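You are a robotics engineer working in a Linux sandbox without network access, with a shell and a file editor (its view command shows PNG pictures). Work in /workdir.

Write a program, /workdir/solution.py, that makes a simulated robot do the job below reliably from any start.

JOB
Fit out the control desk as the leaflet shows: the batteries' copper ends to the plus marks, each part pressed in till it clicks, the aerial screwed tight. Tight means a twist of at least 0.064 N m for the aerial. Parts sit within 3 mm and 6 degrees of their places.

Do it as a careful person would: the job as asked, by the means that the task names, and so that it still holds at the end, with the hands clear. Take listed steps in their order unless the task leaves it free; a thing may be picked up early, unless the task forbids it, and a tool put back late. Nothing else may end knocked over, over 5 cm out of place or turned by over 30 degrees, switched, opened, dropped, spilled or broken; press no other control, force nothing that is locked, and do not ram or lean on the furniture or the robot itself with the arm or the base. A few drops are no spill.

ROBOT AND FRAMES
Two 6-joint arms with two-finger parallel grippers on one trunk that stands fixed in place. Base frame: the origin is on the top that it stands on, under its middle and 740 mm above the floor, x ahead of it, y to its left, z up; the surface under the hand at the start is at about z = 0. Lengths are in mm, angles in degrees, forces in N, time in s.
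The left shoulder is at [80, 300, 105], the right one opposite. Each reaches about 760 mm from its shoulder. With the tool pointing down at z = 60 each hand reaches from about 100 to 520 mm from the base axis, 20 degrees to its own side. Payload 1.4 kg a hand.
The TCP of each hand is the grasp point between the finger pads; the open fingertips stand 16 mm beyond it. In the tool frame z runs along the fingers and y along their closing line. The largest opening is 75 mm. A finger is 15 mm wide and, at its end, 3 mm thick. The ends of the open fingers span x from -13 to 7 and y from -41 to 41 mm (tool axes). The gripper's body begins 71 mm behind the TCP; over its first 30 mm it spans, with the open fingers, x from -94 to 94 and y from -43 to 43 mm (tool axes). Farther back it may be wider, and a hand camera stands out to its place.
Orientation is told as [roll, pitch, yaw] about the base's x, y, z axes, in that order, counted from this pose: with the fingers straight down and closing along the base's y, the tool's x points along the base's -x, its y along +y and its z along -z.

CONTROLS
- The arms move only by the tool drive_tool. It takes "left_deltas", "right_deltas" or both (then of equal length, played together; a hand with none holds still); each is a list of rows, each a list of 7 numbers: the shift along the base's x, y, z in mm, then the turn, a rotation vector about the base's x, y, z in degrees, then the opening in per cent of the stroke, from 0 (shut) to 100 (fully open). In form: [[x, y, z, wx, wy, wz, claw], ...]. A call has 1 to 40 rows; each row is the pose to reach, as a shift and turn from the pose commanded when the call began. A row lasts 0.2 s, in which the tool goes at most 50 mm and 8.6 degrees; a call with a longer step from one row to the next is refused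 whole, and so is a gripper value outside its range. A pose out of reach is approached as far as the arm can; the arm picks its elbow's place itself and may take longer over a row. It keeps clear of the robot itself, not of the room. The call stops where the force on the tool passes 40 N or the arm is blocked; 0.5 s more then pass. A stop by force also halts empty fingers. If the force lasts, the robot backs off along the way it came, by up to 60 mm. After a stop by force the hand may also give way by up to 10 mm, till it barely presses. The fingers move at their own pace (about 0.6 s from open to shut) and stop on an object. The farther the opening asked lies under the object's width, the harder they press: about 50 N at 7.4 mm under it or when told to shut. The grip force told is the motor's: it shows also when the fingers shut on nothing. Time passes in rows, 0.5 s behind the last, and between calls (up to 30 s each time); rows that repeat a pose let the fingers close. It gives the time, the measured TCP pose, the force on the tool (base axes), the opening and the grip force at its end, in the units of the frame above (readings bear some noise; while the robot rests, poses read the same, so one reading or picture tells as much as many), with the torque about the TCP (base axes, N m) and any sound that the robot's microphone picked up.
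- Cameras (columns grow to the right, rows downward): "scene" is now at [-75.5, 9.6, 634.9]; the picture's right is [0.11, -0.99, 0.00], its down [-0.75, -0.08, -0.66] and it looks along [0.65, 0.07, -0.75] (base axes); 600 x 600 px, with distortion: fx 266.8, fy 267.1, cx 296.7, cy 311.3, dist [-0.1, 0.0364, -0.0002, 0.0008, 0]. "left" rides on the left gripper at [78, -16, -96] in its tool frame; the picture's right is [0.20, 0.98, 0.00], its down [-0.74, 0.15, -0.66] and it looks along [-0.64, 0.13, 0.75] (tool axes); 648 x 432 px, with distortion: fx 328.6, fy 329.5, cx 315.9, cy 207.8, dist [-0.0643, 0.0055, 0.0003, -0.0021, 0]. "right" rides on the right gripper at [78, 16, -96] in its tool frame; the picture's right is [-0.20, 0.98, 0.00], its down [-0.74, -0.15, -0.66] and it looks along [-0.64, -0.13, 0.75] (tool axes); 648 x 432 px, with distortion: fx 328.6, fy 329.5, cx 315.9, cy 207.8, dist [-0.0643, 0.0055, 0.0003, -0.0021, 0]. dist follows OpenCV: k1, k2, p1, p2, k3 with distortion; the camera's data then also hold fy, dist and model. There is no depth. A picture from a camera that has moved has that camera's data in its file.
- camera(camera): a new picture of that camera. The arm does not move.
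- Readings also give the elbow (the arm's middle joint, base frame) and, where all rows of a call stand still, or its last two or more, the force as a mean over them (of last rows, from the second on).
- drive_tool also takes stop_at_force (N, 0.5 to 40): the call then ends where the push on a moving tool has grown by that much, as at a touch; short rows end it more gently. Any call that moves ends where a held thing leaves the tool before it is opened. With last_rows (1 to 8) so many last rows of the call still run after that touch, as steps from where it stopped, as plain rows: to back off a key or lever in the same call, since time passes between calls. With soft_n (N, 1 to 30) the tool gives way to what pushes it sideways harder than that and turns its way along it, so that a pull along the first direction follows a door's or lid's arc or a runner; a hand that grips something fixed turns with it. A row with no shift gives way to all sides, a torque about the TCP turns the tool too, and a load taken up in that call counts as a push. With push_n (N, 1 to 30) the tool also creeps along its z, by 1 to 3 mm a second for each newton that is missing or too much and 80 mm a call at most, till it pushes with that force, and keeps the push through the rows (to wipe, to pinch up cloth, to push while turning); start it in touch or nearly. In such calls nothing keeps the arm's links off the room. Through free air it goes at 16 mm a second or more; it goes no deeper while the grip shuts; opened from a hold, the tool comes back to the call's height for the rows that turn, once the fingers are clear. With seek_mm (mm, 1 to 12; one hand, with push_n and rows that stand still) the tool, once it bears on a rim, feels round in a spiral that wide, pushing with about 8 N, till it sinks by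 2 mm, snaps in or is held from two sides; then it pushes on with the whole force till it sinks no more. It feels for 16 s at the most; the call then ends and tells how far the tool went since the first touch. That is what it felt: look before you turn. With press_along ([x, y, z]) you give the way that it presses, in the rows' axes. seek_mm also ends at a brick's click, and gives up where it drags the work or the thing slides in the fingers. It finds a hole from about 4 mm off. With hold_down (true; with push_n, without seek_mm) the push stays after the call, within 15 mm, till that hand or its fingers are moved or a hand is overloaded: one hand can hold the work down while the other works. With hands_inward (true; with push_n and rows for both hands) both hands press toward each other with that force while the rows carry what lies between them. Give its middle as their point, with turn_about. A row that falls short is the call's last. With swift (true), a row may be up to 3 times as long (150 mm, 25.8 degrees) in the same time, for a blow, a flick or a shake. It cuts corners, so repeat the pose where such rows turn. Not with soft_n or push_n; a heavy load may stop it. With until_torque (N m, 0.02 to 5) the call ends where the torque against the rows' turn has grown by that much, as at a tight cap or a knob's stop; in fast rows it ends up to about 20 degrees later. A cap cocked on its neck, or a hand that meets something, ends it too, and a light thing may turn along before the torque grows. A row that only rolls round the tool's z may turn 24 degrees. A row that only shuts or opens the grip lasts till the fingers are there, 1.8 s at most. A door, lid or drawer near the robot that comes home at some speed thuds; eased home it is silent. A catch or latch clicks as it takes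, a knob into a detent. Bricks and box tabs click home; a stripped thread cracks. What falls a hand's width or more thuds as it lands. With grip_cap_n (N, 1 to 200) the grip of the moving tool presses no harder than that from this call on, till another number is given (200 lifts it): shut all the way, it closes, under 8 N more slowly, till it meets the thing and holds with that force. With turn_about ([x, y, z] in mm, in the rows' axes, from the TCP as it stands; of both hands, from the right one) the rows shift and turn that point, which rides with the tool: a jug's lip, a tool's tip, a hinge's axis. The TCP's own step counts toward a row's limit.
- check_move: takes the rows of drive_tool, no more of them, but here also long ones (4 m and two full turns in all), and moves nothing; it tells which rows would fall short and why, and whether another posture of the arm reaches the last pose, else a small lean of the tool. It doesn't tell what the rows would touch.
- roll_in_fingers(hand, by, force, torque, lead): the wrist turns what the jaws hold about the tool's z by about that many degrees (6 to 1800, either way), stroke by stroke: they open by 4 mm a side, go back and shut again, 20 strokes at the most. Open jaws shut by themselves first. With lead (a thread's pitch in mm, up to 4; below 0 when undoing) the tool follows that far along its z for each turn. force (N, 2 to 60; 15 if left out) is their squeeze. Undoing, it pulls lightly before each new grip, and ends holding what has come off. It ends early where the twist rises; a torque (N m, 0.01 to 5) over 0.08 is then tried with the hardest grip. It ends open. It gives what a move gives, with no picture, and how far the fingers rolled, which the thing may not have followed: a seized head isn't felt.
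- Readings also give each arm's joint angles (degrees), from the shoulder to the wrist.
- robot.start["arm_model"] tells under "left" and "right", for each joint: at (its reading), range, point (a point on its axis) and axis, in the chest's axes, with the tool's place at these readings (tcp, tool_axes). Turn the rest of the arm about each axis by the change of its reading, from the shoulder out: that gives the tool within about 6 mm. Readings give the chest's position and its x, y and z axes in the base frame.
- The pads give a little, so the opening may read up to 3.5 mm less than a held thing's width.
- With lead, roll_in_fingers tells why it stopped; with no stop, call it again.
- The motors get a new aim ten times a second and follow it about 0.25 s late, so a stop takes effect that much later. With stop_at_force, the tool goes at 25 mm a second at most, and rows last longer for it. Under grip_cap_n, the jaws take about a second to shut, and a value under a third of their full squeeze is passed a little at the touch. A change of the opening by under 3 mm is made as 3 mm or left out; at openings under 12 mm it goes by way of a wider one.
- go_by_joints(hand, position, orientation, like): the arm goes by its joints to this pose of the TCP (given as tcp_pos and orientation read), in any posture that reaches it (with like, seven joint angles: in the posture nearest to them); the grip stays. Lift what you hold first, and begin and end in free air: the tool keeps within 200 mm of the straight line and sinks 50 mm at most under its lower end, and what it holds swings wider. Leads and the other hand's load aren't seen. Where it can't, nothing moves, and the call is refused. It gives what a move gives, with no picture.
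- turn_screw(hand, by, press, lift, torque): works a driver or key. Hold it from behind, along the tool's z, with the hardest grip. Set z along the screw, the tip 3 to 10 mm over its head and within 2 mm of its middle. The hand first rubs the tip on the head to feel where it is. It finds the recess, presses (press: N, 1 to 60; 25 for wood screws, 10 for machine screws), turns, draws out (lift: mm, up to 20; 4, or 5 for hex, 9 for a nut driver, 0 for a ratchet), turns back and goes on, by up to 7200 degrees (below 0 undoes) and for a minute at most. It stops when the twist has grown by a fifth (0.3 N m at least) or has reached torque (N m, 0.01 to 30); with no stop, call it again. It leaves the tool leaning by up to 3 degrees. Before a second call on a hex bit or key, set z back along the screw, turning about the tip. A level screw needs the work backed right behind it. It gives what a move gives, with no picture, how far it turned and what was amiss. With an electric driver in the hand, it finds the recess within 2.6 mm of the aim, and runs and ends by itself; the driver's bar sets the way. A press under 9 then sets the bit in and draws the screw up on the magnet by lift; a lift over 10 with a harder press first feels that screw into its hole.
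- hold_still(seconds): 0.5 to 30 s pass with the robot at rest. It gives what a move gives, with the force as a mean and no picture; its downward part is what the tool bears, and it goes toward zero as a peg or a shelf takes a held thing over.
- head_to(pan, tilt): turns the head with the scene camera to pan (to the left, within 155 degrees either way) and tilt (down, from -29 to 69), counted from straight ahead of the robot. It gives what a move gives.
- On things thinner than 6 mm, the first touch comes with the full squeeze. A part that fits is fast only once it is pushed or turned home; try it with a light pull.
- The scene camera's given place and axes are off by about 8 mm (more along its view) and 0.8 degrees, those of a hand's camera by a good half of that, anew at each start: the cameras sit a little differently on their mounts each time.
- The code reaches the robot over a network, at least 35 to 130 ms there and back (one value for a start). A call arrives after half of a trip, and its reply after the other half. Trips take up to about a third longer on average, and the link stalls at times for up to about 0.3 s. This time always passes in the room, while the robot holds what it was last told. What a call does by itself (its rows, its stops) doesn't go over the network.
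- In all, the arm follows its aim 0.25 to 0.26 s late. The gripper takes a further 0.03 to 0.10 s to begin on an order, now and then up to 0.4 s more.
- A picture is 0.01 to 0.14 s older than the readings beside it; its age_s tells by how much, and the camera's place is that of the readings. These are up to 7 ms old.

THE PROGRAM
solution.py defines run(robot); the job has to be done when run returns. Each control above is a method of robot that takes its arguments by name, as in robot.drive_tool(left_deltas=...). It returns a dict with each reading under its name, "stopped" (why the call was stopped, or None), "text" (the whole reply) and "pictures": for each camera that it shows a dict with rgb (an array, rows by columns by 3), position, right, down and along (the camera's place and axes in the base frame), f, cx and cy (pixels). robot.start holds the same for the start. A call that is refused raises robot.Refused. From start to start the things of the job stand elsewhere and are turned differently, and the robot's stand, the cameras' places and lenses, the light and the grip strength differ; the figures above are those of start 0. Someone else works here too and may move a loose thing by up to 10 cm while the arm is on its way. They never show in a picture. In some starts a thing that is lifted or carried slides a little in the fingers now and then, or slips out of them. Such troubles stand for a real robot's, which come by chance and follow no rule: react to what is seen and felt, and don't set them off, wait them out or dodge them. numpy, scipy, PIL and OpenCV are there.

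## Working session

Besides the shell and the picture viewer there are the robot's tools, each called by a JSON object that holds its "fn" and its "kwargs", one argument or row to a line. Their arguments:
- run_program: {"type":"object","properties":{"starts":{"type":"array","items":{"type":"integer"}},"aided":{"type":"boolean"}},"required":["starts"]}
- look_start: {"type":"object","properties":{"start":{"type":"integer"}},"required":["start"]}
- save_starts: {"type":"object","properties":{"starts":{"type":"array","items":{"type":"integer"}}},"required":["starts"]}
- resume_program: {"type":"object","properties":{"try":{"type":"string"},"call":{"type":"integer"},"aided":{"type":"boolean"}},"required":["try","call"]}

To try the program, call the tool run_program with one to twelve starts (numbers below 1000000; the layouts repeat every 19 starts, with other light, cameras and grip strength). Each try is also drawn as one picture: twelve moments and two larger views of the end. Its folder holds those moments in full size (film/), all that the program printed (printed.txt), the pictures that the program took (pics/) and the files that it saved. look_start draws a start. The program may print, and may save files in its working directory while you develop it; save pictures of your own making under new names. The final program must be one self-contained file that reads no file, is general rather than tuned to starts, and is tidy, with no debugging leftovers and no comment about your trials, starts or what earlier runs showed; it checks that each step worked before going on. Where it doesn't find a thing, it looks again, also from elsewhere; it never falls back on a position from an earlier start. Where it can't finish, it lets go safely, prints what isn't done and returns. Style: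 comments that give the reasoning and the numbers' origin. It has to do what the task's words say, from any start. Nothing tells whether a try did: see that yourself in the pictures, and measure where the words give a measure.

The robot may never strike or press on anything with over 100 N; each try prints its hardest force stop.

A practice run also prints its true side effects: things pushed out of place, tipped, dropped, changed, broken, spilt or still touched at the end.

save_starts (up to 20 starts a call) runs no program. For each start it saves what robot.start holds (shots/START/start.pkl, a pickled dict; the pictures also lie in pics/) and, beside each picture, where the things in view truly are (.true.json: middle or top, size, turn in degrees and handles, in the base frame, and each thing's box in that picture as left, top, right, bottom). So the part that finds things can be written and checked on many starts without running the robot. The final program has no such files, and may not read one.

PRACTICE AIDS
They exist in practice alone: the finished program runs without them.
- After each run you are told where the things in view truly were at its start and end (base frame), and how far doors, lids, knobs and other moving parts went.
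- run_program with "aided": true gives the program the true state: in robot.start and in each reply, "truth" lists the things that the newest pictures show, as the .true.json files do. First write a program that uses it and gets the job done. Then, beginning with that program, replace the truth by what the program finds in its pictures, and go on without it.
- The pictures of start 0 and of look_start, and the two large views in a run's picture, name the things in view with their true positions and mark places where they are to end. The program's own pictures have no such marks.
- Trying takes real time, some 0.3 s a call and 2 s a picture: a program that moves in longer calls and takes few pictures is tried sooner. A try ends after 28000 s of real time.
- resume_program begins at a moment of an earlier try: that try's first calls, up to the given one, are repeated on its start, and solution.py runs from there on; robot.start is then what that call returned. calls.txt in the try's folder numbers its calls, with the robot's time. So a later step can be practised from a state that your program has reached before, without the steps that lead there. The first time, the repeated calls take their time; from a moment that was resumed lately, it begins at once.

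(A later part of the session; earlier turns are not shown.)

```bash
cd /workdir; cat src/65_planning.py src/70_surveying.py src/75_handling.py
```

```text
# ---------------------------------------------------------------------------
# Planning: routes through joint space, grasps, and where to set a part down to take it anew
# ---------------------------------------------------------------------------

PARKED = {hand: np.array([25.0 * side, -20.0, 65.0, 75.0, 0.0, 0.0]) for hand, side in SIDE.items()}
ROUTE_MARGIN = 25.0  # the arm trails its command and cuts corners
HOVER = 45.0  # from this far back along the fingers the camera has the part in full view
LIFT = 35.0
SLACK = 4.0  # each finger passes a part by this much
REGRASP = 60.0  # what setting a part down and taking it again costs, in the units of tool_costs


def other_hand(hand):
    return "right" if hand == "left" else "left"


def room_at(arm, q, spheres, boxes):
    """The clearance of the arm at each of a stack of read joint angles."""
    own = carried(arm.calibration.tool(arm.hand, q), spheres)
    return np.minimum(clearance(np.concatenate([own, link_spheres(arm.hand, q)], -2), boxes), own_clearance(arm.hand, q) + 5)


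def find_route(arm, goal, boxes, opening=0.0):
    """The cheapest way to the goal, straight or by way of lifted postures."""
    hand, spheres, ends = arm.hand, arm.spheres(opening), np.array([arm.q, goal])
    nodes = [*ends]
    for q in ends:
        tool = forward(hand, q)
        inward = unit((BASE[hand] - tool[:3, 3]) * [1, 1, 0])
        nodes += [solve(hand, shift(*(up * UP + back * inward)) @ tool) for up, back in ((35, 0), (80, 10), (130, 60), (60, -60))]
        nodes.append(np.r_[np.clip(q[0], -50, 50), PARKED[hand][1:5], q[5]])
    nodes = np.array([np.clip(q, JOINT_MIN + 2, JOINT_MAX - 2) for q in nodes if np.isfinite(q).all()])
    end_room, end_places = room_at(arm, ends, spheres, boxes), forward(hand, ends)[:, :3, 3]

    def leg_cost(a, b):
        rows = len(joints_between(hand, a, b))
        q = np.linspace(a, b, 2 * rows + 1)[1:]
        # Near its two ends the route can't have more room than they have.
        away = norm(forward(hand, q)[:, None, :3, 3] - end_places)
        wanted = np.minimum(ROUTE_MARGIN, (end_room + 0.4 * away).min(1))
        room = room_at(arm, q, spheres, boxes)
        if room.min() < min(end_room.min(), 3) - 3:
            return np.inf
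        needed = np.minimum(wanted - 2, 0.4 * wanted)
        return rows + 1 + 0.4 * np.maximum(wanted - room, 0).sum() + 20 * np.maximum(needed - room, 0).sum()

    cost, before, waiting = np.r_[0.0, np.full(len(nodes) - 1, np.inf)], {}, set(range(len(nodes)))
    while 1 in waiting:
        here = min(waiting, key=lambda k: cost[k])
        if cost[here] == np.inf:
            raise Setback(f"no clear way for the {hand} arm")
        waiting.remove(here)
        for there in sorted(waiting):
            if 1 in waiting and cost[here] + 2 < min(cost[there], cost[1]):
                through = cost[here] + leg_cost(nodes[here], nodes[there])
                if through < cost[there]:
                    cost[there], before[there] = through, here
    route = [1]
    while before[route[0]]:
        route.insert(0, before[route[0]])
    return nodes[route]


def back_off(kind, in_hand):
    """The shift, in the tool's frame, that takes the open fingers clear of a part that lies so between them.

    They go back along themselves. From the top of the aerial the wrist can't rise that far, so they leave it sideways.
    """
    skin = apply(in_hand, kind.skin)
    depth = TIP - np.where(abs(skin[..., 0]) < 12, skin[..., 2], TIP).min(-1)[..., None]
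    return np.where(depth > 50, (-28.0, 0.0, -15.0), -np.maximum(depth + 14, HOVER) * UP)


def way_in(tools, back):
    """The poses that the hand passes between a grasp and the hover before it, and the one to which it lifts the part."""
    steps = shift(*np.moveaxis(back[..., None] * [0, 0.27, 0.58, 1], -2, 0))
    return np.concatenate([tools[..., None, :, :] @ steps, shift(z=[LIFT]) @ tools[..., None, :, :]], -3)


def tool_costs(bench, arm, thing, tools, in_hand, widths, leeway=0.0):
    """What speaks against taking or leaving the thing at each of a stack of tool poses; inf where it can't be done.

    Once a move is under way, a leeway (mm and degrees) keeps small changes from undoing its plan.
    """
    hand, shape, leeway = arm.hand, tools.shape[:-2], leeway + bench.leeway
    tools, widths = tools.reshape(-1, 4, 4), np.broadcast_to(widths, shape).ravel()
    backs = np.broadcast_to(back_off(thing.kind, in_hand), shape + (3,)).reshape(-1, 3)
    lean = angle_between(tools[:, :3, 2], -UP)
    costs = np.where(lean < 62 + 2 * leeway, 0.15 * lean, np.inf)
    for _, failed, extra in [failure for failure in bench.failures if failure[0] == hand]:
        costs[(norm(tools[:, :3, 3] - failed[:3, 3]) < 12) & (norm(tools[:, :3, :3] - failed[:3, :3]).max(-1) < 0.1)] += extra
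    chosen = np.flatnonzero(costs < np.inf)
    stops = way_in(tools[chosen], backs[chosen])
    q = arm.calibration.joints(hand, stops)
    spare, own = joint_room(q).min(1), np.nan_to_num(own_clearance(hand, q).min(1))
    costs[chosen] += np.where((spare > 3 - leeway) & (own > -8 - leeway), np.maximum(15 - spare, 0) + 1.5 * np.maximum(20 - own, 0), np.inf)
    costs[chosen] += 0.01 * abs(np.nan_to_num(q[:, 0, 5])) + 0.05 * np.maximum(norm(tools[chosen, :3, 3] - BASE[hand]) - 380, 0)
    groups = (bench.floor(), placed(bench.desk, DESK_BULK),
              bench.clutter(thing) + arm_boxes(other_hand(hand), PARKED[other_hand(hand)]))
    for width in np.unique(widths):
        live = (widths[chosen] == width) & (costs[chosen] < np.inf)
        spheres = np.concatenate([carried(stops[live], hand_spheres(hand, width + 2 * SLACK)), link_spheres(hand, q[live])], -2)
        for boxes, plenty, passed in zip(groups, (4, 6, 12), (1, 5, 5)):  # leaving never brings the ground nearer
            room = clearance(spheres[:, :passed], boxes, plenty).min(1)
            costs[chosen[live]] += np.where(room > 0.7 - leeway, 40 * (1 - room / plenty) ** 2, np.inf)
    return costs.reshape(shape)


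def hold_costs(bench, arms, thing, poses, holds=None):
    """For the thing at each of the poses, each hand and each hold: the least cost over its twins, and that tool pose."""
    kind = thing.kind
    tools = poses[:, None, None] @ kind.twins[None, None] @ kind.holds[None, :, None]
    costs = np.full((len(poses), len(arms), *tools.shape[1:3]), np.inf)
    for side, arm in enumerate(arms):
        for_arm = slice(None) if holds is None else holds[side]
        if len(kind.holds[for_arm]):
            costs[:, side][:, for_arm] = tool_costs(bench, arm, thing, tools[:, for_arm], inverse(kind.holds[for_arm, None]),
                                                    kind.widths[for_arm, None])
    costs[:, :, kind.fitting:] += 10  # the spare holds are less firm
    return costs.min(-1), np.take_along_axis(tools[:, None], costs.argmin(-1)[..., None, None, None], 3)[:, :, :, 0]


def free_placements(bench, thing, rest, count):
    """Poses for the thing on level ground with room round it, at some spread places."""
    kind = thing.kind
    x, y = grid(np.arange(-230, 131, 15.0), np.arange(-285, 286, 15.0))
    spots = apply(bench.board, np.c_[x, y, np.zeros(len(x))])
    spots[:, 2] = Ground((bench.board, BOARD_HALF)).height(spots)
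    size = norm(apply(rest, kind.shape.corners)[:, :2]).max() + 4
    probes = np.c_[spots[:, :2], np.full(len(x), BOARD_TOP + 2), np.full(len(x), size)][:, None]
    room = clearance(probes, placed(bench.desk, DESK_BULK) + bench.clutter(thing), 70)
    even = (abs((abs(np.c_[x, y]) - BOARD_HALF).max(1)) > size) & (clearance(probes, placed(bench.board, PEGS)) > 8)
    cramped = np.maximum(220 - norm(spots[:, None] - [*BASE.values(), (0, 0, 0)]).min(1), 0)  # by the robot's own body
    merit = np.where(even & (room > 12), room - 0.15 * norm(spots - (290, 0, 0)) - 0.6 * cramped, -np.inf)
    chosen = []
    while len(chosen) < count and merit.max() > -np.inf:
        chosen.append(spots[merit.argmax()])
        merit[norm(spots - chosen[-1]) < 100] = -np.inf
    alike = np.sum((rest @ kind.twins @ inverse(rest))[:, 2, 2] > 0.9999)  # turns about the vertical that change nothing
    return np.array([shift(*spot) @ rot_z(yaw) @ rest for spot in chosen for yaw in np.arange(0, 360 / alike, 30)]).reshape(-1, 4, 4)


def turning_room(bench, arm, seat, in_hand):
    """The aerial's poses along the longest clockwise turn, in steps of 8 degrees, that the hand can make with it."""
    poses = seat.local @ rot_z(np.arange(360, -361, -8.0))
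    q = arm.calibration.joints(arm.hand, bench.desk @ poses @ inverse(in_hand))
    clear = joint_room(q) > 6
    if clear.any():
        idle = other_hand(arm.hand)
        boxes = bench.obstacles(seat) + arm_boxes(idle, PARKED[idle])
        clear[clear] = room_at(arm, q[clear], hand_spheres(arm.hand, 24), boxes) > 12
    runs = np.cumsum(~clear)
    return poses[clear & (runs == np.bincount(runs, clear).argmax())]


def fit_costs(bench, arms, thing, seat):
    """For each hand and hold, what speaks against fitting the thing so."""
    kind, pose = thing.kind, bench.desk @ seat.local
    costs = hold_costs(bench, arms, thing, pose[None])[0][0]
    # From low down the camera can't tell where the socket is.
    costs += 3 * np.maximum(angle_between((kind.holds @ nominal_mount("left"))[:, :3, 3] + seat.local[2, 3] * UP, UP) - 60, 0)
    costs[:, kind.fitting:] = np.inf
    return costs


class Plan:
    """How to take a thing, and where to put it: on the ground, or in its seat if stopover is None."""

    def __init__(self, cost, thing, arm, hold, tool, stopover=None):
        self.cost, self.thing, self.arm, self.tool, self.stopover = cost, thing, arm, tool, stopover
        self.in_hand, self.width = inverse(thing.kind.holds[hold]), thing.kind.widths[hold]
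        self.back = back_off(thing.kind, self.in_hand)
        self.hold = hold  #DEV


def plan_move(bench, arms, thing, seat, stops):
    """The first move of the cheapest chain of grasps that ends with the thing in its seat, setting it down at most stops times."""
    take, tools = (each[0] for each in hold_costs(bench, arms, thing, thing.pose[None]))
    fit_in = fit_costs(bench, arms, thing, seat)
    onward, choice = fit_in, np.full(fit_in.shape, -1)
    if stops and take.min() < np.inf:
        stopovers = np.concatenate([free_placements(bench, thing, rest, 2 + stops * 2) for rest in thing.kind.steady[:stops]])
        # With one stop only the holds that are good at one end or the other matter.
        useful = (take < take.min() + 30) | (fit_in < fit_in.min() + 20) if stops == 1 else None
        there = hold_costs(bench, arms, thing, stopovers, useful)[0]
        for _ in range(2 * stops - 1 if len(stopovers) else 0):
            via = there + REGRASP + (there + onward).min((1, 2))[:, None, None]
            onward, choice = np.minimum(fit_in, via.min(0)), np.where(fit_in <= via.min(0), -1, via.argmin(0))
    total = take + onward
    best = np.unravel_index(total.argmin(), total.shape)
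    return Plan(total[best], thing, arms[best[0]], best[1], tools[best], stopovers[choice[best]] if choice[best] >= 0 else None)


def best_plan(bench, arms, seat):
    """The simplest good plan for any loose part that suits the seat."""
    plans = []
    for stops, good_enough in enumerate((85, 200, np.inf)):
        for thing in bench.loose(seat.kind):
            plans.append(plan_move(bench, arms, thing, seat, stops))
            if stops and plans[-1].cost < good_enough:
                break
        best = min(plans, key=lambda plan: plan.cost, default=None)
        if best is not None and best.cost < good_enough:
            return best
    return None


# ---------------------------------------------------------------------------
# Getting about and looking round
# ---------------------------------------------------------------------------


class Surveyor:
    """Moves the arms through free air, calibrates them on the desk and finds the loose parts."""

    def __init__(self, robot):
        self.robot = robot
        self.bench = self.first_look()
        self.arms = [Arm(robot, hand, self.bench.calibration) for hand in SIDE]
        half = np.add(BOARD_HALF, ZONE_MARGIN)
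        self.spots = np.stack(grid(np.arange(-half[0], 200, 30), np.arange(-half[1], half[1], 30), [5.0]), 1)  # on the board
        self.interest = np.where((abs(self.spots[:, :2]) < np.add(BOARD_HALF, 20)).all(1), 1.0, 0.4)

    def first_look(self):
        picture = self.robot.start["pictures"]["scene"]
        for pan, tilt in ((0, 50), (-20, 45), (20, 45)):
            try:
                return Bench(picture)
            except Setback:
                self.robot.head_to(pan=pan, tilt=tilt)
                picture = self.robot.camera(camera="scene")["pictures"]["scene"]
        return Bench(picture)

    def other(self, arm):
        return self.arms[arm is self.arms[0]]

    def route(self, arm, q, opening=0.0):
        idle = self.other(arm)
        return find_route(arm, q, self.bench.obstacles(arm.load) + arm_boxes(idle.hand, idle.q), opening)

    def park(self, arm):
        if abs(arm.q - PARKED[arm.hand]).max() > 5:
            arm.follow(self.route(arm, PARKED[arm.hand]))

    def travel(self, arm, q, opening=None):
        """One arm works at a time; the other waits high up on its own side."""
        self.park(self.other(arm))
        self.carry(arm, self.route(arm, q, opening or 0.0), opening)

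    def carry(self, arm, route, opening=None):
        start = arm.tool
        arm.follow(route, opening)
        self.feel_load(arm, start)

    def feel_load(self, arm, since=None):
        """Fingers that have shut have lost their part, here or on the way from the pose since."""
        if arm.load is not None and arm.width < 2:
            thing, arm.load, self.bench.spilled = arm.load, None, True
            self.bench.lose(thing, [pose[:3, 3] for pose in poses_between(arm.tool if since is None else since, arm.tool, 60.0, 360.0)])
            raise Setback(f"the {thing.kind.name} has slipped out of the fingers")

    def clear_postures(self, arm, tools, margin):
        """The joint angles of those tool poses that are in easy reach and have this much room."""
        q = self.bench.calibration.joints(arm.hand, tools)
        q = q[joint_room(q) > 5]
        idle = other_hand(arm.hand)
        boxes = self.bench.obstacles() + arm_boxes(idle, PARKED[idle])
        return q[room_at(arm, q, hand_spheres(arm.hand, OPEN), boxes) > margin] if len(q) else q

    def calibrate(self, arm):
        """Three pictures of the desk from different sides give the arm's joint offsets and the camera's mount."""
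        bench, calibration = self.bench, self.bench.calibration
        yaw, tilt = grid(np.arange(-180, 180, 15.0), (0, -15, -25))
        postures = self.clear_postures(arm, shift(*bench.desk[:3, 3]) @ rot_z(yaw) @ rot_y(tilt) @ TOOL_DOWN @ shift(z=-105), 12)
        sights = unit((forward(arm.hand, postures) @ arm.mount)[:, :3, 3] - bench.desk[:3, 3])
        pictures, tried, views, mounted = [self.robot.start["pictures"][arm.hand]], [], [], 0.0
        while len(views) < 3:
            if len(tried) >= min(8, len(postures)):
                raise Setback(f"the {arm.hand} hand's camera doesn't find the desk")
            effort = abs(postures - arm.q).sum(1) / 3000
            tried.append(np.argmin(effort + (sights @ sights[tried].T).max(1) if tried else effort))
            self.travel(arm, postures[tried[-1]])
            pictures.append(arm.look().picture)
            if not views:
                arm.mount, mounted = find_mount(arm.hand, pictures)
            view = arm.view(pictures[-1])
            # The scene camera's picture is too coarse to be sure which way round the desk stands.
            starts = [(bench.desk, 15, 2.5)] if views else [(bench.desk @ rot_z(flip), 39, 7.5) for flip in (0, 180)]
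            seen = max((search_desk(bench.outline, view, *start) for start in starts), key=lambda found: found.count)
            log("  desk", gap(bench.desk, seen.pose), seen.share, seen.count, "mount", mounted)  #DEV
            if seen.share > 0.7 and seen.count > 100 and mounted > 0.6:
                if apart(bench.desk, seen.pose)[1] > 90:
                    calibration.move_desk(bench.desk @ rot_z(180))
                before = bench.desk
                calibration.learn(arm.hand, arm.q, seen)
                bench.move_all(bench.desk @ inverse(before))
                views.append((view, inverse(seen.pose) @ view.pose))
        arm.balance = desk_balance(views[0][0], views[0][0].pose @ inverse(views[0][1]))
        for view, from_desk in views:
            view = arm.view(view.picture, bench.desk @ from_desk @ inverse(arm.mount))
            bench.read_marks(view, bench.desk)
            bench.absorb(view)

    def plan_lookouts(self, arm, spots):
        """Postures from which the hand's camera looks down on the bench, and which spots each one shows well."""
        x, y, yaw, pitch = grid(np.arange(60, 480, 70.0), SIDE[arm.hand] * np.arange(-60, 510, 70.0),
                                np.arange(-180, 180, 45.0), (0.0, 22.0))
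        tools = shift(x, y, 160) @ rot_z(yaw) @ rot_y(pitch) @ TOOL_DOWN
        postures = self.clear_postures(arm, tools, 20)
        view = View(self.robot.start["pictures"][arm.hand], arm.mount)
        cover_hand(view, STILL, OPEN)
        view.blocked = cv2.dilate(view.blocked, np.ones((31, 31), np.uint8))  # room for the rest of a part
        view.blocked[:25] = view.blocked[-25:] = view.blocked[:, :25] = view.blocked[:, -25:] = 1
        view.blockers, shown = self.bench.blockers() + ARM_FEET, []
        for view.pose in self.bench.calibration.tool(arm.hand, postures) @ arm.mount:
            shown.append(view.sees(spots) * ramp(norm(spots - view.eye), 430, 320))
        return postures, np.array(shown)

    def survey(self, kinds, limit):
        """Looks round, with at most limit pictures, until all parts of these kinds are found.
        A doubtful one gets two more looks from close by."""
        bench, lookouts, looks = self.bench, None, {}
        spots = apply(bench.board, self.spots)
        spots[:, 2] = bench.ground().height(spots) + 5
        for _ in range(limit):
            while bench.gone:  # the ground round such a place has to be seen anew, and first
                self.interest = np.maximum(self.interest, 0.2 + 10 * (norm((spots - bench.gone.pop())[:, :2]) < 115))
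            weights = self.interest * any(bench.wanting(kind) for kind in kinds)
            doubtful = [thing for thing in bench.things if thing.score < SURE and thing.kind in kinds and looks.get(thing, 0) < 2]
            for thing in doubtful:
                weights[norm(spots - thing.place) < 40] += 10 * self.interest.max()
            if not weights.any():
                break
            lookouts = lookouts or [self.plan_lookouts(arm, spots) for arm in self.arms]
            choices = []
            for arm, (postures, shown) in zip(self.arms, lookouts):
                effort = 200 + abs(postures - arm.q).max(1) + 150 * (abs(self.other(arm).q - PARKED[other_hand(arm.hand)]).max() > 5)
                worth = shown @ weights / effort
                choices.append((worth.max(), worth.argmax(), arm, postures, shown))
            _, best, arm, postures, shown = max(choices, key=lambda choice: choice[0])
            self.interest *= 1 - 0.85 * shown[best]
            for thing in doubtful:
                looks[thing] = looks.get(thing, 0) + shown[best][norm(spots - thing.place).argmin()]
            # The next look should come from somewhere else.
            shown *= np.minimum(abs(postures - postures[best]).max(1) / 80, 1)[:, None]
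            self.travel(arm, postures[best], OPEN)
            bench.absorb(arm.look())

    def find_desk_again(self):
        """Looks from above, with both arms out of the way."""
        for arm in self.arms:
            self.park(arm)
        picture = self.robot.camera(camera="scene")["pictures"]["scene"]
        desk, score = desk_from_above(View(picture, None, neutralising(picture["rgb"])), self.bench.board)
        log("scene again", desk, score)  #DEV
        self.bench.desk_in_doubt = False
        poses = [desk_pose(*desk) @ rot_z(flip) for flip in (0, 180)]
        pose = min(poses, key=lambda pose: apart(pose, self.bench.desk)[1])
        mm, degrees = apart(pose, self.bench.desk)
        if score > 0.3 and (mm > 20 or degrees > 5):  # less may be the scene camera's own error
            self.bench.calibration.move_desk(pose)


# ---------------------------------------------------------------------------
# Taking a part and setting it down
# ---------------------------------------------------------------------------

LEEWAY = 2.7  # mm and degrees by which a plan's margins may shrink while it is carried out


class Handler(Surveyor):
    @contextmanager
    def trying(self, arm, tool):
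        """What goes wrong at this tool pose counts against it in later plans."""
        try:
            yield
        except Setback as setback:
            self.bench.failures.append((arm.hand, tool, np.inf if isinstance(setback, OutOfReach) else 25.0))
            raise

    def reach(self, arm, tools, opening=None):
        """Goes through free air to the first of these poses, if the others can be reached from there."""
        q = self.bench.calibration.joints(arm.hand, tools)
        if joint_room(q).min() < 0:
            raise OutOfReach("a pose is out of reach")
        self.park(self.other(arm))
        route = self.route(arm, q[0], opening or 0.0)
        if not arm.can_pass(route, tools[1:]):
            raise OutOfReach("the arm can't get that close to itself")
        self.carry(arm, route, opening)

    def hover(self, plan):
        """Looks at the thing from just short of the grasp, and gives the grasp as it then is."""
        bench, arm, thing, tool = self.bench, plan.arm, plan.thing, plan.tool
        kind = thing.kind
        for _ in range(3):
            self.reach(arm, way_in(tool, plan.back)[[3, 0, 4]], plan.width + 2 * SLACK)
            view = arm.look()
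            bench.absorb(view)
            keep("hover", view=view, kind=kind.name, pose=thing.pose, width=arm.width, tool=arm.tool)  #DEV
            if thing not in bench.things or thing.view is not view:
                bench.doubt(thing)
                raise Setback(f"the {kind.name} isn't as it was last seen")
            tools = thing.pose @ kind.twins @ inverse(plan.in_hand)
            changes = np.array([apart(tool, each) for each in tools])
            costs = tool_costs(bench, arm, thing, tools, plan.in_hand, plan.width, LEEWAY) + 0.1 * changes[:, 1]
            log("   hover", kind.name, thing.place, "moved", changes[costs.argmin()], "cost", costs.min(), "score", thing.score, "rise", thing.rise)  #DEV
            if costs.min() > plan.cost + 40:
                raise Setback(f"there is no room to take the {kind.name} that way")
            tool = tools[costs.argmin()]
            if (changes[costs.argmin()] < (15, 20)).all():
                break
        return tool

    def close_in(self, arm, tool, back):
        """Goes from a hover to the grasp."""
        arm.straight(tool @ shift(*back))
        arm.straight(tool @ shift(*0.55 * back))
        arm.ease(tool, 3)
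        if apart(arm.tool, tool)[0] > 4.5:
            arm.straight(tool @ shift(*back))
            raise Setback("the fingers met something on their way")

    def take(self, plan):
        arm, thing = plan.arm, plan.thing
        with self.trying(arm, plan.tool):
            tool = self.hover(plan)
            tool = shift(z=thing.rise) @ tool
            self.bench.doubt(thing)  # till it is seen in the fingers
            self.close_in(arm, tool, plan.back)
            arm.grip(0)
            if abs(arm.width - plan.width + 1.5) > 4:  # the pads give by up to 3.5 mm
                self.leave(arm, max(arm.width, plan.width), plan.back)
                raise Setback(f"the fingers missed the {thing.kind.name}")
            # The pads centre the part and square it, so only a miss along them or about their closing line lasts.
            miss = gap(plan.in_hand, inverse(arm.tool) @ tool @ plan.in_hand)
            arm.load, arm.in_hand = thing, nudged(plan.in_hand, miss * [1, 0, 1, 0, 1, 0])
            arm.straight(shift(z=LIFT) @ arm.tool, 7.0)
            arm.earlier = []
            self.check_load(arm, arm.look())

    def check_load(self, arm, view, blockers=()):
        """Finds how the part lies in the fingers, as it may have slid or swung."""
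        self.feel_load(arm)
        kind, view.blockers = arm.load.kind, list(blockers)
        in_hand, score = find_in_hand(view, kind, arm.tool, arm.in_hand, arm.earlier)
        log("   load", gap(arm.in_hand, in_hand), "support", score, "w", arm.width)  #DEV
        keep("load", view=view, kind=kind.name, pose=arm.tool @ in_hand, width=arm.width, tool=arm.tool)  #DEV
        if score < 0.05:
            raise Setback(f"the {kind.name} isn't seen in the fingers")
        arm.in_hand, arm.load.pose = in_hand, arm.tool @ in_hand
        arm.earlier = [pose for pose in arm.earlier if pose is not in_hand] + [in_hand]

    def withdraw(self, arm):
        """Takes a low hand straight up out of whatever it was doing."""
        with suppress(Setback):
            arm.play([arm.read])
            height = arm.tool[2, 3] - self.bench.ground().height(arm.tool[:3, 3])
            if height < DESK_HEIGHT + 40:
                arm.straight(shift(z=LIFT) @ arm.tool, 7.0)

    def leave(self, arm, width, back):
        """Opens just enough for a part of this width, and backs off."""
        tool = arm.tool
        arm.play([arm.read])  # a command beyond what the hand touches would make it leap once it is free
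        arm.grip(width + 2 * SLACK)
        arm.straight(tool @ shift(*back), 9.0)

    def let_go(self, arm):
        thing, arm.load = arm.load, None
        thing.pose = arm.tool @ arm.in_hand
        self.leave(arm, arm.width + 1.5, back_off(thing.kind, arm.in_hand))

    def tool_for(self, arm, poses, leeway):
        """The best way to bring the part, as it lies in the fingers, to one of the poses: (cost, the part's pose)."""
        poses = (poses[:, None] @ arm.load.kind.twins).reshape(-1, 4, 4)
        costs = tool_costs(self.bench, arm, arm.load, poses @ inverse(arm.in_hand), arm.in_hand, arm.width, leeway)
        return (costs.min(), poses[costs.argmin()]) if len(poses) else (np.inf, None)

    def set_down(self, arm, pose=None):
        """Puts the held part on the ground: at this pose if that can be done, else wherever there is room."""
        thing = arm.load
        cost, pose = (np.inf, None) if pose is None else self.tool_for(arm, pose[None], LEEWAY)
        # A part that has swung in the fingers may have to be put down as it hangs, and settle by itself.
        hanging = TOOL_DOWN @ arm.in_hand
        hanging[:3, 3] -= apply(hanging, [thing.kind.middle])[0]
        hanging[2, 3] += 6 - apply(hanging, thing.kind.shape.corners)[:, 2].min()
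        for rest in [*thing.kind.steady, hanging]:
            if cost == np.inf:
                cost, pose = self.tool_for(arm, free_placements(self.bench, thing, rest, 6), LEEWAY / 2)
        if cost == np.inf:
            raise Setback(f"there is nowhere to set the {thing.kind.name} down")
        tool = pose @ inverse(arm.in_hand)
        with self.trying(arm, tool):
            self.reach(arm, shift(z=[LIFT, 0]) @ tool)
            with suppress(Setback):  # a part that can't be made out in the fingers has to be put down all the more
                self.check_load(arm, arm.look())
            self.feel_load(arm)
            arm.straight(shift(z=8) @ pose @ inverse(arm.in_hand), 8.0)
            arm.lower(24)
            log("   down", gap(pose, arm.tool @ arm.in_hand))  #DEV
            self.let_go(arm)
        thing.pose, thing.range = shift(z=self.bench.ground().lift(thing.kind, thing.pose)) @ thing.pose, np.inf
        self.bench.absorb(arm.look())
```

```bash
cd /workdir; cat src/78_fitting.py src/79_screwing.py src/80_job.py src/40_hand.py src/46_room.py
```

```text
# ---------------------------------------------------------------------------
# Bringing a part into its socket and pressing it home
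# ---------------------------------------------------------------------------

CAPTURE = 1.3  # mm; the sockets' play and the parts' chamfers take up this much
TOUCH = 5.0  # N; enough to slide a part in, too little to tilt it in the fingers on a rim
PRESS_STEPS = (12, 20, 27, 34, 41, 48, 55, 62)  # N as commanded; friction and the links' give take about a third
PRESS_LIMIT = 33.0  # N as read; push fits need up to 30, and a call stops at 40


class Misjudgement:
    """By how much the pictures may misplace the held part against its socket, as weights on a grid of errors.

    The error is largest along the line of sight. Each touch on the rim, whose height is known, narrows it down.
    """

    def __init__(self, sight):
        self.errors = np.stack(grid(*[np.arange(-6, 6.1, 0.4)] * 3), 1)
        along = self.errors @ sight
        self.weights = np.exp(-0.5 * ((along / 2) ** 2 + (norm(self.errors) ** 2 - along**2) / 0.8**2))

    def entered(self, seen, depth):
        """The chance that the part is in its socket, given where it is seen to have come to rest."""
        true = seen - self.errors
        aside, height = norm(true[:, :2]), true[:, 2]
        inside = 0.5 * np.exp(-0.5 * (aside / 0.6) ** 2) * ramp(height, depth - 1.5, depth - 3) / depth
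        on_rim = 0.04 * np.exp(-0.5 * ((height - depth) / 0.6) ** 2) * ramp(aside, 0.5 * CAPTURE, 1.3 * CAPTURE)
        inside, on_rim = self.weights @ inside, self.weights * (on_rim + 3e-4)
        self.weights = on_rim / on_rim.sum()  # if the search goes on, it was the rim
        return inside / (inside + on_rim.sum())

    def likeliest(self):
        """Where the part should seem to be for the best chance of going in."""
        likely = self.errors[np.argsort(-self.weights)[:400]], np.sort(self.weights)[::-1][:400]
        near = np.exp(-0.5 * (norm(likely[0][:, None, :2] - likely[0][:, :2]) / (0.7 * CAPTURE)) ** 2) * likely[1]
        best = near[near.sum(1).argmax()]
        return best @ likely[0] / best.sum()


class Fitter(Handler):
    def see_desk(self, arm, view, last=None):
        """The desk's pose as this picture has it. last: as it was seen from nearly the same place."""
        bench = self.bench
        view.blockers, bare = [(kind.shape.solids, pose) for kind, pose in bench.fitted()], view.blocked.copy()
        if arm.load is not None:
            view.cover(arm.load.kind.shape.solids, arm.tool @ arm.in_hand, 4)
        if last is None:
            seen = fit(bench.outline, bench.desk, [view], [4, 4, 3, 1, 1, 2], (9, 6, 3, 2))
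        else:
            seen = fit(bench.outline, last, [view], [1.5, 1.5, 1.5, 0.5, 0.5, 0.5], (5, 3, 2))
        if seen.share < 0.7:
            seen = max(seen, search_desk(bench.outline, view, bench.desk, 18, 7.5), key=lambda found: found.count * (1.25 if found is seen else 1))
        view.blocked = bare
        log("   desk", gap(bench.desk, seen.pose), seen.share, seen.count)  #DEV
        if seen.share < 0.5 or seen.count < 30:
            bench.desk_in_doubt = True
            raise Setback("the desk isn't where it was")
        mm, degrees = apart(bench.desk, level(seen.pose, DESK_TOP))
        if seen.share > 0.7 and (mm > 6 or degrees > 2):  # more than the calibration errs by
            bench.calibration.move_desk(seen.pose)
        return seen.pose

    def sight(self, arm, last=None):
        """Measures the held part and the desk in one picture, so that the arm's own errors drop out."""
        view = arm.look()
        desk = self.see_desk(arm, view, last)
        self.check_load(arm, view, [(DESK_BODY, desk)])
        keep("lineup", view=view, kind=arm.load.kind.name, pose=arm.load.pose, desk=desk, width=arm.width, tool=arm.tool)  #DEV
        return desk

    def bring_over(self, arm, seat, local):
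        """Carries the part to above its socket. Gives the desk as seen from there, and what that view leaves in doubt."""
        self.reach(arm, shift(z=[max(LIFT, seat.depth + 24), 0]) @ self.bench.desk @ local @ inverse(arm.in_hand))
        desk = self.sight(arm)
        return desk, Misjudgement(unit((desk @ local - arm.tool @ arm.mount)[:3, 3]))

    def touch(self, arm, seat, local, desk, aside):
        """Sets the part down on its socket, aiming this far aside, and leaves a light push on it.

        Gives that push, the desk as it is then seen, and how far from its seat the part is seen.
        """
        aim = shift(*(aside + seat.depth * UP))
        log("   aim", aside)  #DEV
        for _ in range(3):  # a part that has swung in the fingers changes the hand's pose, and needs another look
            self.make_sure_of_room(arm, local)
            arm.ease(shift(z=9) @ aim @ desk @ local @ inverse(arm.in_hand), 2)
            desk = self.sight(arm, desk)
            if (np.array(apart(shift(z=9) @ aim @ desk @ local, arm.load.pose)) < (4.5, 5)).all():
                break
        self.make_sure_of_room(arm, local)
        arm.ease(shift(z=1) @ aim @ desk @ local @ inverse(arm.in_hand), 3)
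        arm.lower(seat.depth + 7)
        push = Push(arm)
        push.to(TOUCH)
        desk = self.sight(arm, desk)
        log("   touch", gap(desk @ local, arm.load.pose), "of", seat.depth, "z", arm.tool[2, 3])  #DEV
        return push, desk, gap(desk @ local, arm.load.pose)[:3]

    def lift_off(self, arm, seat, push, seen):
        push.to(0.0)
        arm.straight(shift(z=max(seat.depth + 6 - seen[2], 6)) @ arm.tool, 4.0)

    def make_sure_of_room(self, arm, local):
        tool = self.bench.desk @ local @ inverse(arm.in_hand)
        if tool_costs(self.bench, arm, arm.load, tool[None], arm.in_hand, arm.width, LEEWAY)[0] == np.inf:
            raise Setback(f"the {arm.load.kind.name} can't be fitted as it lies in the fingers")

    def press(self, arm, push):
        """Pushes harder step by step until the part clicks."""
        try:
            for force in PRESS_STEPS:
                if arm.clicked or arm.force[2] > PRESS_LIMIT:
                    break
                push.to(force)
        except Stopped:
            push.force = 0.0  # the robot has taken its command back
        finally:
            push.release()

    def press_in(self, arm, seat, local):
        """Sets the part on its socket again and again, and presses when it is likely to be in."""
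        desk, error = self.bring_over(arm, seat, local)
        pressed = 0
        for count in range(7):
            push, desk, seen = self.touch(arm, seat, local, desk, error.likeliest())
            chance = error.entered(seen, seat.depth)
            log("   chance", chance)  #DEV
            if chance > (0.2 if count < 2 else 0.001) or arm.clicked:
                self.press(arm, push)
            if arm.clicked:
                return
            self.lift_off(arm, seat, push, seen)
            pressed += chance > 0.5
            if pressed == 2:
                break
        raise Setback(f"the {seat.kind.name} doesn't click home")

    def fit_in(self, arm, seat, feel):
        """Brings the held part into its socket by the method feel, lets it go and looks at it."""
        bench, thing = self.bench, arm.load
        cost, pose = self.tool_for(arm, (bench.desk @ seat.local)[None], LEEWAY)
        if cost == np.inf:
            raise Setback(f"the {seat.kind.name} can't be fitted as it lies in the fingers")
        local = inverse(bench.desk) @ pose
        arm.sounds.clear()
        with self.trying(arm, pose @ inverse(arm.in_hand)):
            try:
                feel(arm, seat, local)
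            except Setback:
                if not arm.clicked or arm.load is None:  # after the click the part mustn't be lifted again
                    raise
        bench.mark(seat, True)
        bench.things.remove(thing)
        self.let_go(arm)
        self.inspect(arm, seat, local)

    def inspect(self, arm, seat, local):
        """Checks, with the hand clear, that the part has stayed in its seat."""
        bench, view = self.bench, arm.look()
        desk = self.see_desk(arm, view)
        view.blockers = [(DESK_BODY, desk)]
        found = fit(seat.kind.shape, desk @ local, [view], [0.7, 0.7, 4, 2, 2, 2], (8, 5, 3, 2))
        log("   seated", gap(desk @ local, found.pose), found.share, colour_match(view, seat.kind, found.pose))  #DEV
        keep("seated", view=view, kind=seat.kind.name, pose=found.pose, desk=desk, width=arm.width, tool=arm.tool)  #DEV
        if found.share + colour_match(view, seat.kind, found.pose) < 0.55:  # a part that is there gives 0.9 or more
            bench.mark(seat, False)
            bench.spilled = True
            bench.gone.append(found.pose[:3, 3])
            raise Setback(f"the {seat.kind.name} hasn't stayed in its seat")


# ---------------------------------------------------------------------------
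# The aerial: onto its stud, then round and round in strokes of the wrist
# ---------------------------------------------------------------------------

THREAD = 1080.0  # degrees from where the thread takes to where it is tight
THREAD_RISE = 3.0  # mm that the aerial sinks on that way
STROKE = 21  # poses, 8 degrees apart
TWIST = 0.08  # N m; ends a stroke. The stop comes late, so the twist goes on rising till the pads slip
SQUEEZE = 36.0  # N; the pads then slip at 0.15 to 0.26 N m: well over the 0.064 asked for, and the thread bears it
SLEEVE = inverse(AERIAL.holds[0])  # how the aerial lies in the fingers that turn it
SLEEVE_OPEN = AERIAL.widths[0] + 2 * SLACK + 2


class Screwer(Fitter):
    turned = 0.0  # degrees that the aerial has been screwed on
    tight = False

    def put_on(self, arm, seat, local):
        """Slips the held aerial over its stud. Nothing clicks here, so this goes by feel: a first touch
        well to the side gives the height of the stud's top, and over the stud it sinks 5 mm below that."""
        desk, error = self.bring_over(arm, seat, local)
        # Along the pads' closing line a touch doesn't swing it in the fingers.
        aside, top = 3.5 * unit(arm.tool[:3, 1] * [1, 1, 0]), -np.inf
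        for _ in range(8):
            push, desk, seen = self.touch(arm, seat, local, desk, aside)
            heights = np.array([arm.tool[2, 3], seen[2]])  # as felt and as seen
            if (top - heights > (3.0, 1.5)).all():
                push.to(0.0)
                self.turned = 0.0
                return
            error.entered(seen, seat.depth)
            self.lift_off(arm, seat, push, seen)
            aside, top = error.likeliest(), heights
        raise Setback("the aerial doesn't go onto its stud")

    def stroke(self, arm, tools):
        """Takes the aerial at the first of the tool poses and turns it till the last, or till the twist rises.

        Ends open and turned back. Gives how far it turned.
        """
        arm.ease(tools[0], 1)
        aims = arm.reading_for(tools)
        aims[:, :3, 3] += (arm.aim - aims[0])[:3, 3]  # the arm's sag stays made up for
        try:
            arm.grip(0, grip_cap_n=SQUEEZE)
            if not 6 < arm.width < AERIAL.widths[0] + 1.5:  # the rod above the sleeve will do as well
                raise Setback("the fingers missed the aerial")
            start = arm.read
            with suppress(Stopped):
                # Aiming 2.5 mm low keeps a light push on it, so that the thread takes.
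                arm.play(shift(z=-2.5) @ aims[[*range(1, len(aims)), -1]], until_torque=TWIST)
            turned = -gap(start, arm.read)[5]
            log("   stroke", turned, self.turned, "M", arm.moment * 1000, "F", arm.force, "w", arm.width, arm.sounds)  #DEV
            self.turned += turned
        finally:
            arm.grip(SLEEVE_OPEN, grip_cap_n=200)
        arm.play(aims[min(max(round(turned / 8), 0), len(aims) - 1)::-1])
        return turned

    def tighten(self, seat):
        """It is tight once, near the thread's end, the twist has stopped three strokes in a row at their start."""
        bench, back = self.bench, back_off(AERIAL, SLEEVE)
        ways = [turning_room(bench, arm, seat, SLEEVE) for arm in self.arms]
        poses, arm = max(zip(ways, self.arms), key=lambda way: min(len(way[0]), STROKE))
        if len(poses) < 4:
            raise Setback("there is no room to turn the aerial")
        holds = poses[max(len(poses) - STROKE, 0) // 2:][:STROKE] @ inverse(SLEEVE)
        span = 8.0 * (len(holds) - 1)

        def tools(desk):
            return shift(z=THREAD_RISE * max(1 - self.turned / THREAD, 0)) @ desk @ holds

        self.reach(arm, way_in(tools(bench.desk)[0], back)[[3, 0]], SLEEVE_OPEN)
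        desk, stops = self.see_desk(arm, arm.look()), 0
        self.close_in(arm, tools(desk)[0], back)
        try:
            for _ in range(int(1.5 * THREAD / span) + 6):
                stops = stops + 1 if self.stroke(arm, tools(desk)) < min(0.75 * span, 50) else 0
                if stops == 3:
                    break
                desk = self.see_desk(arm, arm.look(), desk)
            self.tight = stops == 3 and self.turned > 0.8 * THREAD
        finally:
            arm.straight(arm.tool @ shift(*back), 9.0)
        self.inspect(arm, seat, seat.local)
        if not self.tight:
            raise Setback("the aerial doesn't come tight as it should")


# ---------------------------------------------------------------------------
# The job
# ---------------------------------------------------------------------------

ATTEMPTS = 16  # as many moves as one seat may take


class Job(Screwer):
    def prepare(self):
        for arm in self.arms:
            self.calibrate(arm)
        self.survey(KINDS, 14)
        self.bench.surveyed = True
        log("SURVEY", self.bench.plus, [int(self.bench.wanting(kind)) for kind in KINDS], self.bench.board[:2, 3], heading(self.bench.board[:2, 0]))  #DEV

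    def done(self, seat):
        return seat.filled and (seat.kind is not AERIAL or self.tight)

    def step(self, seat):
        """One move toward filling the seat, from whatever the state of things is."""
        bench = self.bench
        if bench.desk_in_doubt:
            self.find_desk_again()
        for arm in self.arms:
            self.feel_load(arm)
            if arm.load is not None:
                self.set_down(arm)
        if seat.filled:
            return self.tighten(seat)
        if bench.wanting(seat.kind, SURE):
            self.survey([seat.kind], 5)
        plan = best_plan(bench, self.arms, seat)
        if plan is None:
            bench.failures.clear()
            if bench.loose(seat.kind):
                bench.leeway = min(bench.leeway + 1.5, 4.5)
            for thing in bench.loose(seat.kind):
                bench.doubt(thing)
            raise Setback(f"no {seat.kind.name} is found that can be taken")
        log("PLAN", seat.kind.name, plan.thing.place, plan.arm.hand, plan.hold, plan.cost, plan.stopover is not None)  #DEV
        self.take(plan)
        if plan.stopover is None:
            self.fit_in(plan.arm, seat, self.put_on if seat.kind is AERIAL else self.press_in)
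        else:
            self.set_down(plan.arm, plan.stopover)

    def fill(self, seat):
        self.bench.leeway = 0.0
        for _ in range(ATTEMPTS):
            try:
                self.step(seat)
            except (Setback, self.robot.Refused) as setback:
                log("SETBACK", setback)  #DEV
                print(f"{seat.kind.name}: {setback}")
                for arm in self.arms:
                    self.withdraw(arm)
            if self.done(seat):
                return True
        return False

    def clear_away(self):
        for arm in self.arms:
            with suppress(Setback, self.robot.Refused):
                if arm.load is not None:
                    self.set_down(arm)
            with suppress(Setback, self.robot.Refused):
                self.park(arm)


def run(robot):
    robot = Spy(robot)  #DEV
    job = Job(robot)
    job.prepare()
    for seat in job.bench.seats:
        if not job.fill(seat):
            break
    job.clear_away()
    missing = [seat.kind.name for seat in job.bench.seats if not job.done(seat)]
    print("Not fitted: " + ", ".join(missing) if missing else "The desk is fitted out.")
    print("t", robot.t, "cpu %.0f" % _time.process_time(), "pics", robot.pics)  #DEV


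# ---------------------------------------------------------------------------
# The hand as its own camera sees it (tool frame; the right hand is the left's mirror image)
# ---------------------------------------------------------------------------

OPEN = 75.0
TIP = 16.0  # the fingertips lie this far beyond the TCP
FRONT = 6.4  # x of the fingers' flat side, which faces the camera

# A finger's outline as (x, distance from its pad, z), triangulated from pictures at several openings.
FINGER_OUTER = [(FRONT, 2.7, TIP), (FRONT, 7.6, -11.9), (FRONT, 23.7, -50.4)]
FINGER_BACK = [(-4.2, 0.0, TIP), (-19.4, 0.0, -1.7), (-68.3, 3.6, -55.0)]


def nominal_mount(hand):
    """The hand camera's pose in the tool frame, as the robot reports it."""
    side = SIDE[hand]
    mount = shift(78.2, -16.3 * side, -96.5)
    axes = [[0.2029 * side, 0.9792, 0.0], [-0.7386, 0.153 * side, -0.6568], [-0.6428, 0.1331 * side, 0.7544]]
    mount[:3, :3] = Rotation.from_matrix(np.transpose(axes)).as_matrix()
    return mount


def finger_points(points, side, width):
    return (np.array(points, float) + [0, width / 2, 0]) * [1, side, 1]


class FingerOutline:
    """The open fingers' outline: it tells how the camera really sits on its mount."""

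    def __init__(self, hand, width):
        lines = []
        for side in (-1, 1):
            outer, back = finger_points(FINGER_OUTER, side, width), finger_points(FINGER_BACK, side, width)
            for a, b, outward, part in ((outer[0], outer[1], [0, side, 0], 0.8), (outer[1], outer[2], [0, side, 0], 0.85),
                                        (back[0], back[1], [-1, 0, 1], 0.9), (back[1], back[2], [-1, 0, 1], 0.6)):
                lines.append(Edges.line(a + 0.12 * (b - a), a + part * (b - a), outward, "darker", 2.0))
            tip = finger_points([(FRONT, 0, TIP)], side, width)[0]
            if side == SIDE[hand]:  # only the finger farther from the camera shows its tip's end
                lines.append(Edges.line(tip, back[0], [0, 0, 1], "darker", 1.2, 2.0))
        self.outline = Edges.joined(lines)

    def edges(self, eye):
        return self.outline


FINGER_SOLIDS = {
    side: [Solid(finger_points(corners, side, 0.0), "dark", 8.0) for corners in (
        [(FRONT, 0, TIP), (FRONT, 0, -12), *FINGER_OUTER[:2], *FINGER_BACK[:2], (-4.2, 2.7, TIP), (-28, 0, -12), (-28, 7.6, -12)],
        [(FRONT, 0, -12), (-28, 0, -12), (-28, 7.6, -12), *FINGER_OUTER[1:], (FRONT, 0, -70), (FRONT, 26, -62),
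         (FRONT, 26, -70), (-70, 0, -55), (-70, 24, -55)])]
    for side in (-1, 1)}
HAND_RAIL = [block((-40, 7), (-66, 66), (-72, -59), "dark")]


def cover_hand(view, tool, width):
    for side, solids in FINGER_SOLIDS.items():
        view.cover(solids, tool @ shift(y=side * width / 2), 3)
    view.cover(HAND_RAIL, tool, 3)


def find_mount(hand, pictures):
    """The camera's true pose on the hand, from pictures with open fingers.

    Averaging them blurs the backgrounds away and leaves the fingers sharp.
    """
    view = View(dict(pictures[0], rgb=np.mean([p["rgb"] for p in pictures], 0)), nominal_mount(hand))
    model = FingerOutline(hand, OPEN)
    # Mounts are off by some 4 mm (more along the view) and 0.5 degrees.
    across, along = np.arange(-12, 12.1, 1.2), np.arange(-18, 18.1, 3.0)
    steps = np.stack(grid(across, across, along), 1) @ view.pose[:3, :3].T
    points, _, normals, _ = view.edges_of(model, np.eye(4))
    scores = edge_scores(view, edge_field(view, 2.0), view.project(points + steps[:, None]), normals)
    fits = [fit(model, shift(*steps[k]), [view], [8, 8, 8, 0.2, 0.2, 0.2], (5, 3, 2, 2)) for k in np.argsort(-scores)[:6]]
    best = max(fits, key=lambda f: f.share)
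    return inverse(best.pose) @ view.pose, best.share


# ---------------------------------------------------------------------------
# What stands round the desk: the board with its holders, and the leaflet.
# Both frames have x away from the robot.
# ---------------------------------------------------------------------------

BOARD_HALF = (150.0, 310.0)
LEVEL = [8, 8, 2, 0.3, 0.3, 2]  # how far a fit may move a big thing that stands level
PLUG_STAND = (-108.0, -250.0)
BOARD_SLAB = box(np.eye(4), (-150, 150), (-310, 310), (-BOARD_TOP, 0))
STAND_BLOCK = box(shift(*PLUG_STAND), (-14, 14), (-16, 16), (0, 14))
STAND_BODY = [block((-122, -94), (-266, -234), (0, 13.5), "any")]
PEGS = [drum(shift(30, 278), 3, (0, 11))]  # the aerial's, and those that keep the batteries from rolling
PEGS += [box(shift(row + side, y), (-2, 2), (-2, 2), (0, 2.5)) for row in (-111, -65, -19, 27) for side in (-8.3, 8.3) for y in (186, 224)]
ZONE_MARGIN = (150.0, 130.0)  # parts may have rolled or been moved this far off the board
BESIDE_BOARD = [box(np.eye(4), (-400, 400), y, (0, 100)) for y in ((-700, -430), (430, 700))]  # other people's things
UNSEEN = box(np.eye(4), (100, 600), (-600, 600), (0, 102))  # the standing aerial is the tallest part
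LEAFLET_LEAN = rot_y(30)
LEAFLET_SHEET = box(LEAFLET_LEAN, (0, 60), (-210, 210), (0, 305))
LEAFLET_BODY = [Solid(apply(LEAFLET_LEAN, list(itertools.product((1, 20), (-210, 210), (0, 305)))), "pale", 50)]


class Outline:
    """A model whose edges are the same from everywhere."""

    def __init__(self, *edges):
        self.outline = Edges.joined(edges)

    def edges(self, eye):
        return self.outline


MAT_OUTLINE = Outline(Edges.rectangle((0, 0, 0), np.array(BOARD_HALF) - 3, "mat", 8.0, 6.0))
_corners = apply(LEAFLET_LEAN, [(0, -210, 150), (0, -210, 1), (0, 210, 1), (0, 210, 150)])
LEAFLET_OUTLINE = Outline(*[Edges.line(a, b, outward, "pale", 6.0, 4.0) for a, b, outward in zip(
    _corners, _corners[1:], ((0, -1, 0), (0, 0, -1), (0, 1, 0)))])


def board_from_above(view):
    def template(local):
        beyond = (abs(local) - BOARD_HALF).max(1)
        return np.where(beyond < 0, 1.0, -2.0 * (beyond < 30))

    pose, score = match_plan(view, view.like("mat"), shift(z=BOARD_TOP), ((-80, 680), (-560, 560)), template, np.arange(-24, 25, 3.0))
    return fit(MAT_OUTLINE, pose, [view], LEVEL, (6, 4, 3, 2)), score


def leaflet_from_above(view, board):
    """The leaflet stands behind the board: pale inside its foot and lower sides, not pale outside."""
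    edges = LEAFLET_OUTLINE.outline[LEAFLET_OUTLINE.outline.points[:, 2] < 70][::2]
    x, y, yaw = grid(np.arange(0, 140, 5.0), np.arange(-280, 281, 8.0), np.arange(-16, 17, 4.0))
    poses = board @ shift(BOARD_HALF[0] + x, y, -BOARD_TOP) @ rot_z(yaw)
    pale = cv2.GaussianBlur(view.like("pale"), (0, 0), 1.0)
    inside, outside = (view.lookup(pale, view.project(apply(poses, edges.points + k * edges.outward))) for k in (-6, 8))
    return fit(LEAFLET_OUTLINE, poses[np.argmax((inside - outside).sum(1))], [view], LEVEL, (4, 3, 2))
```

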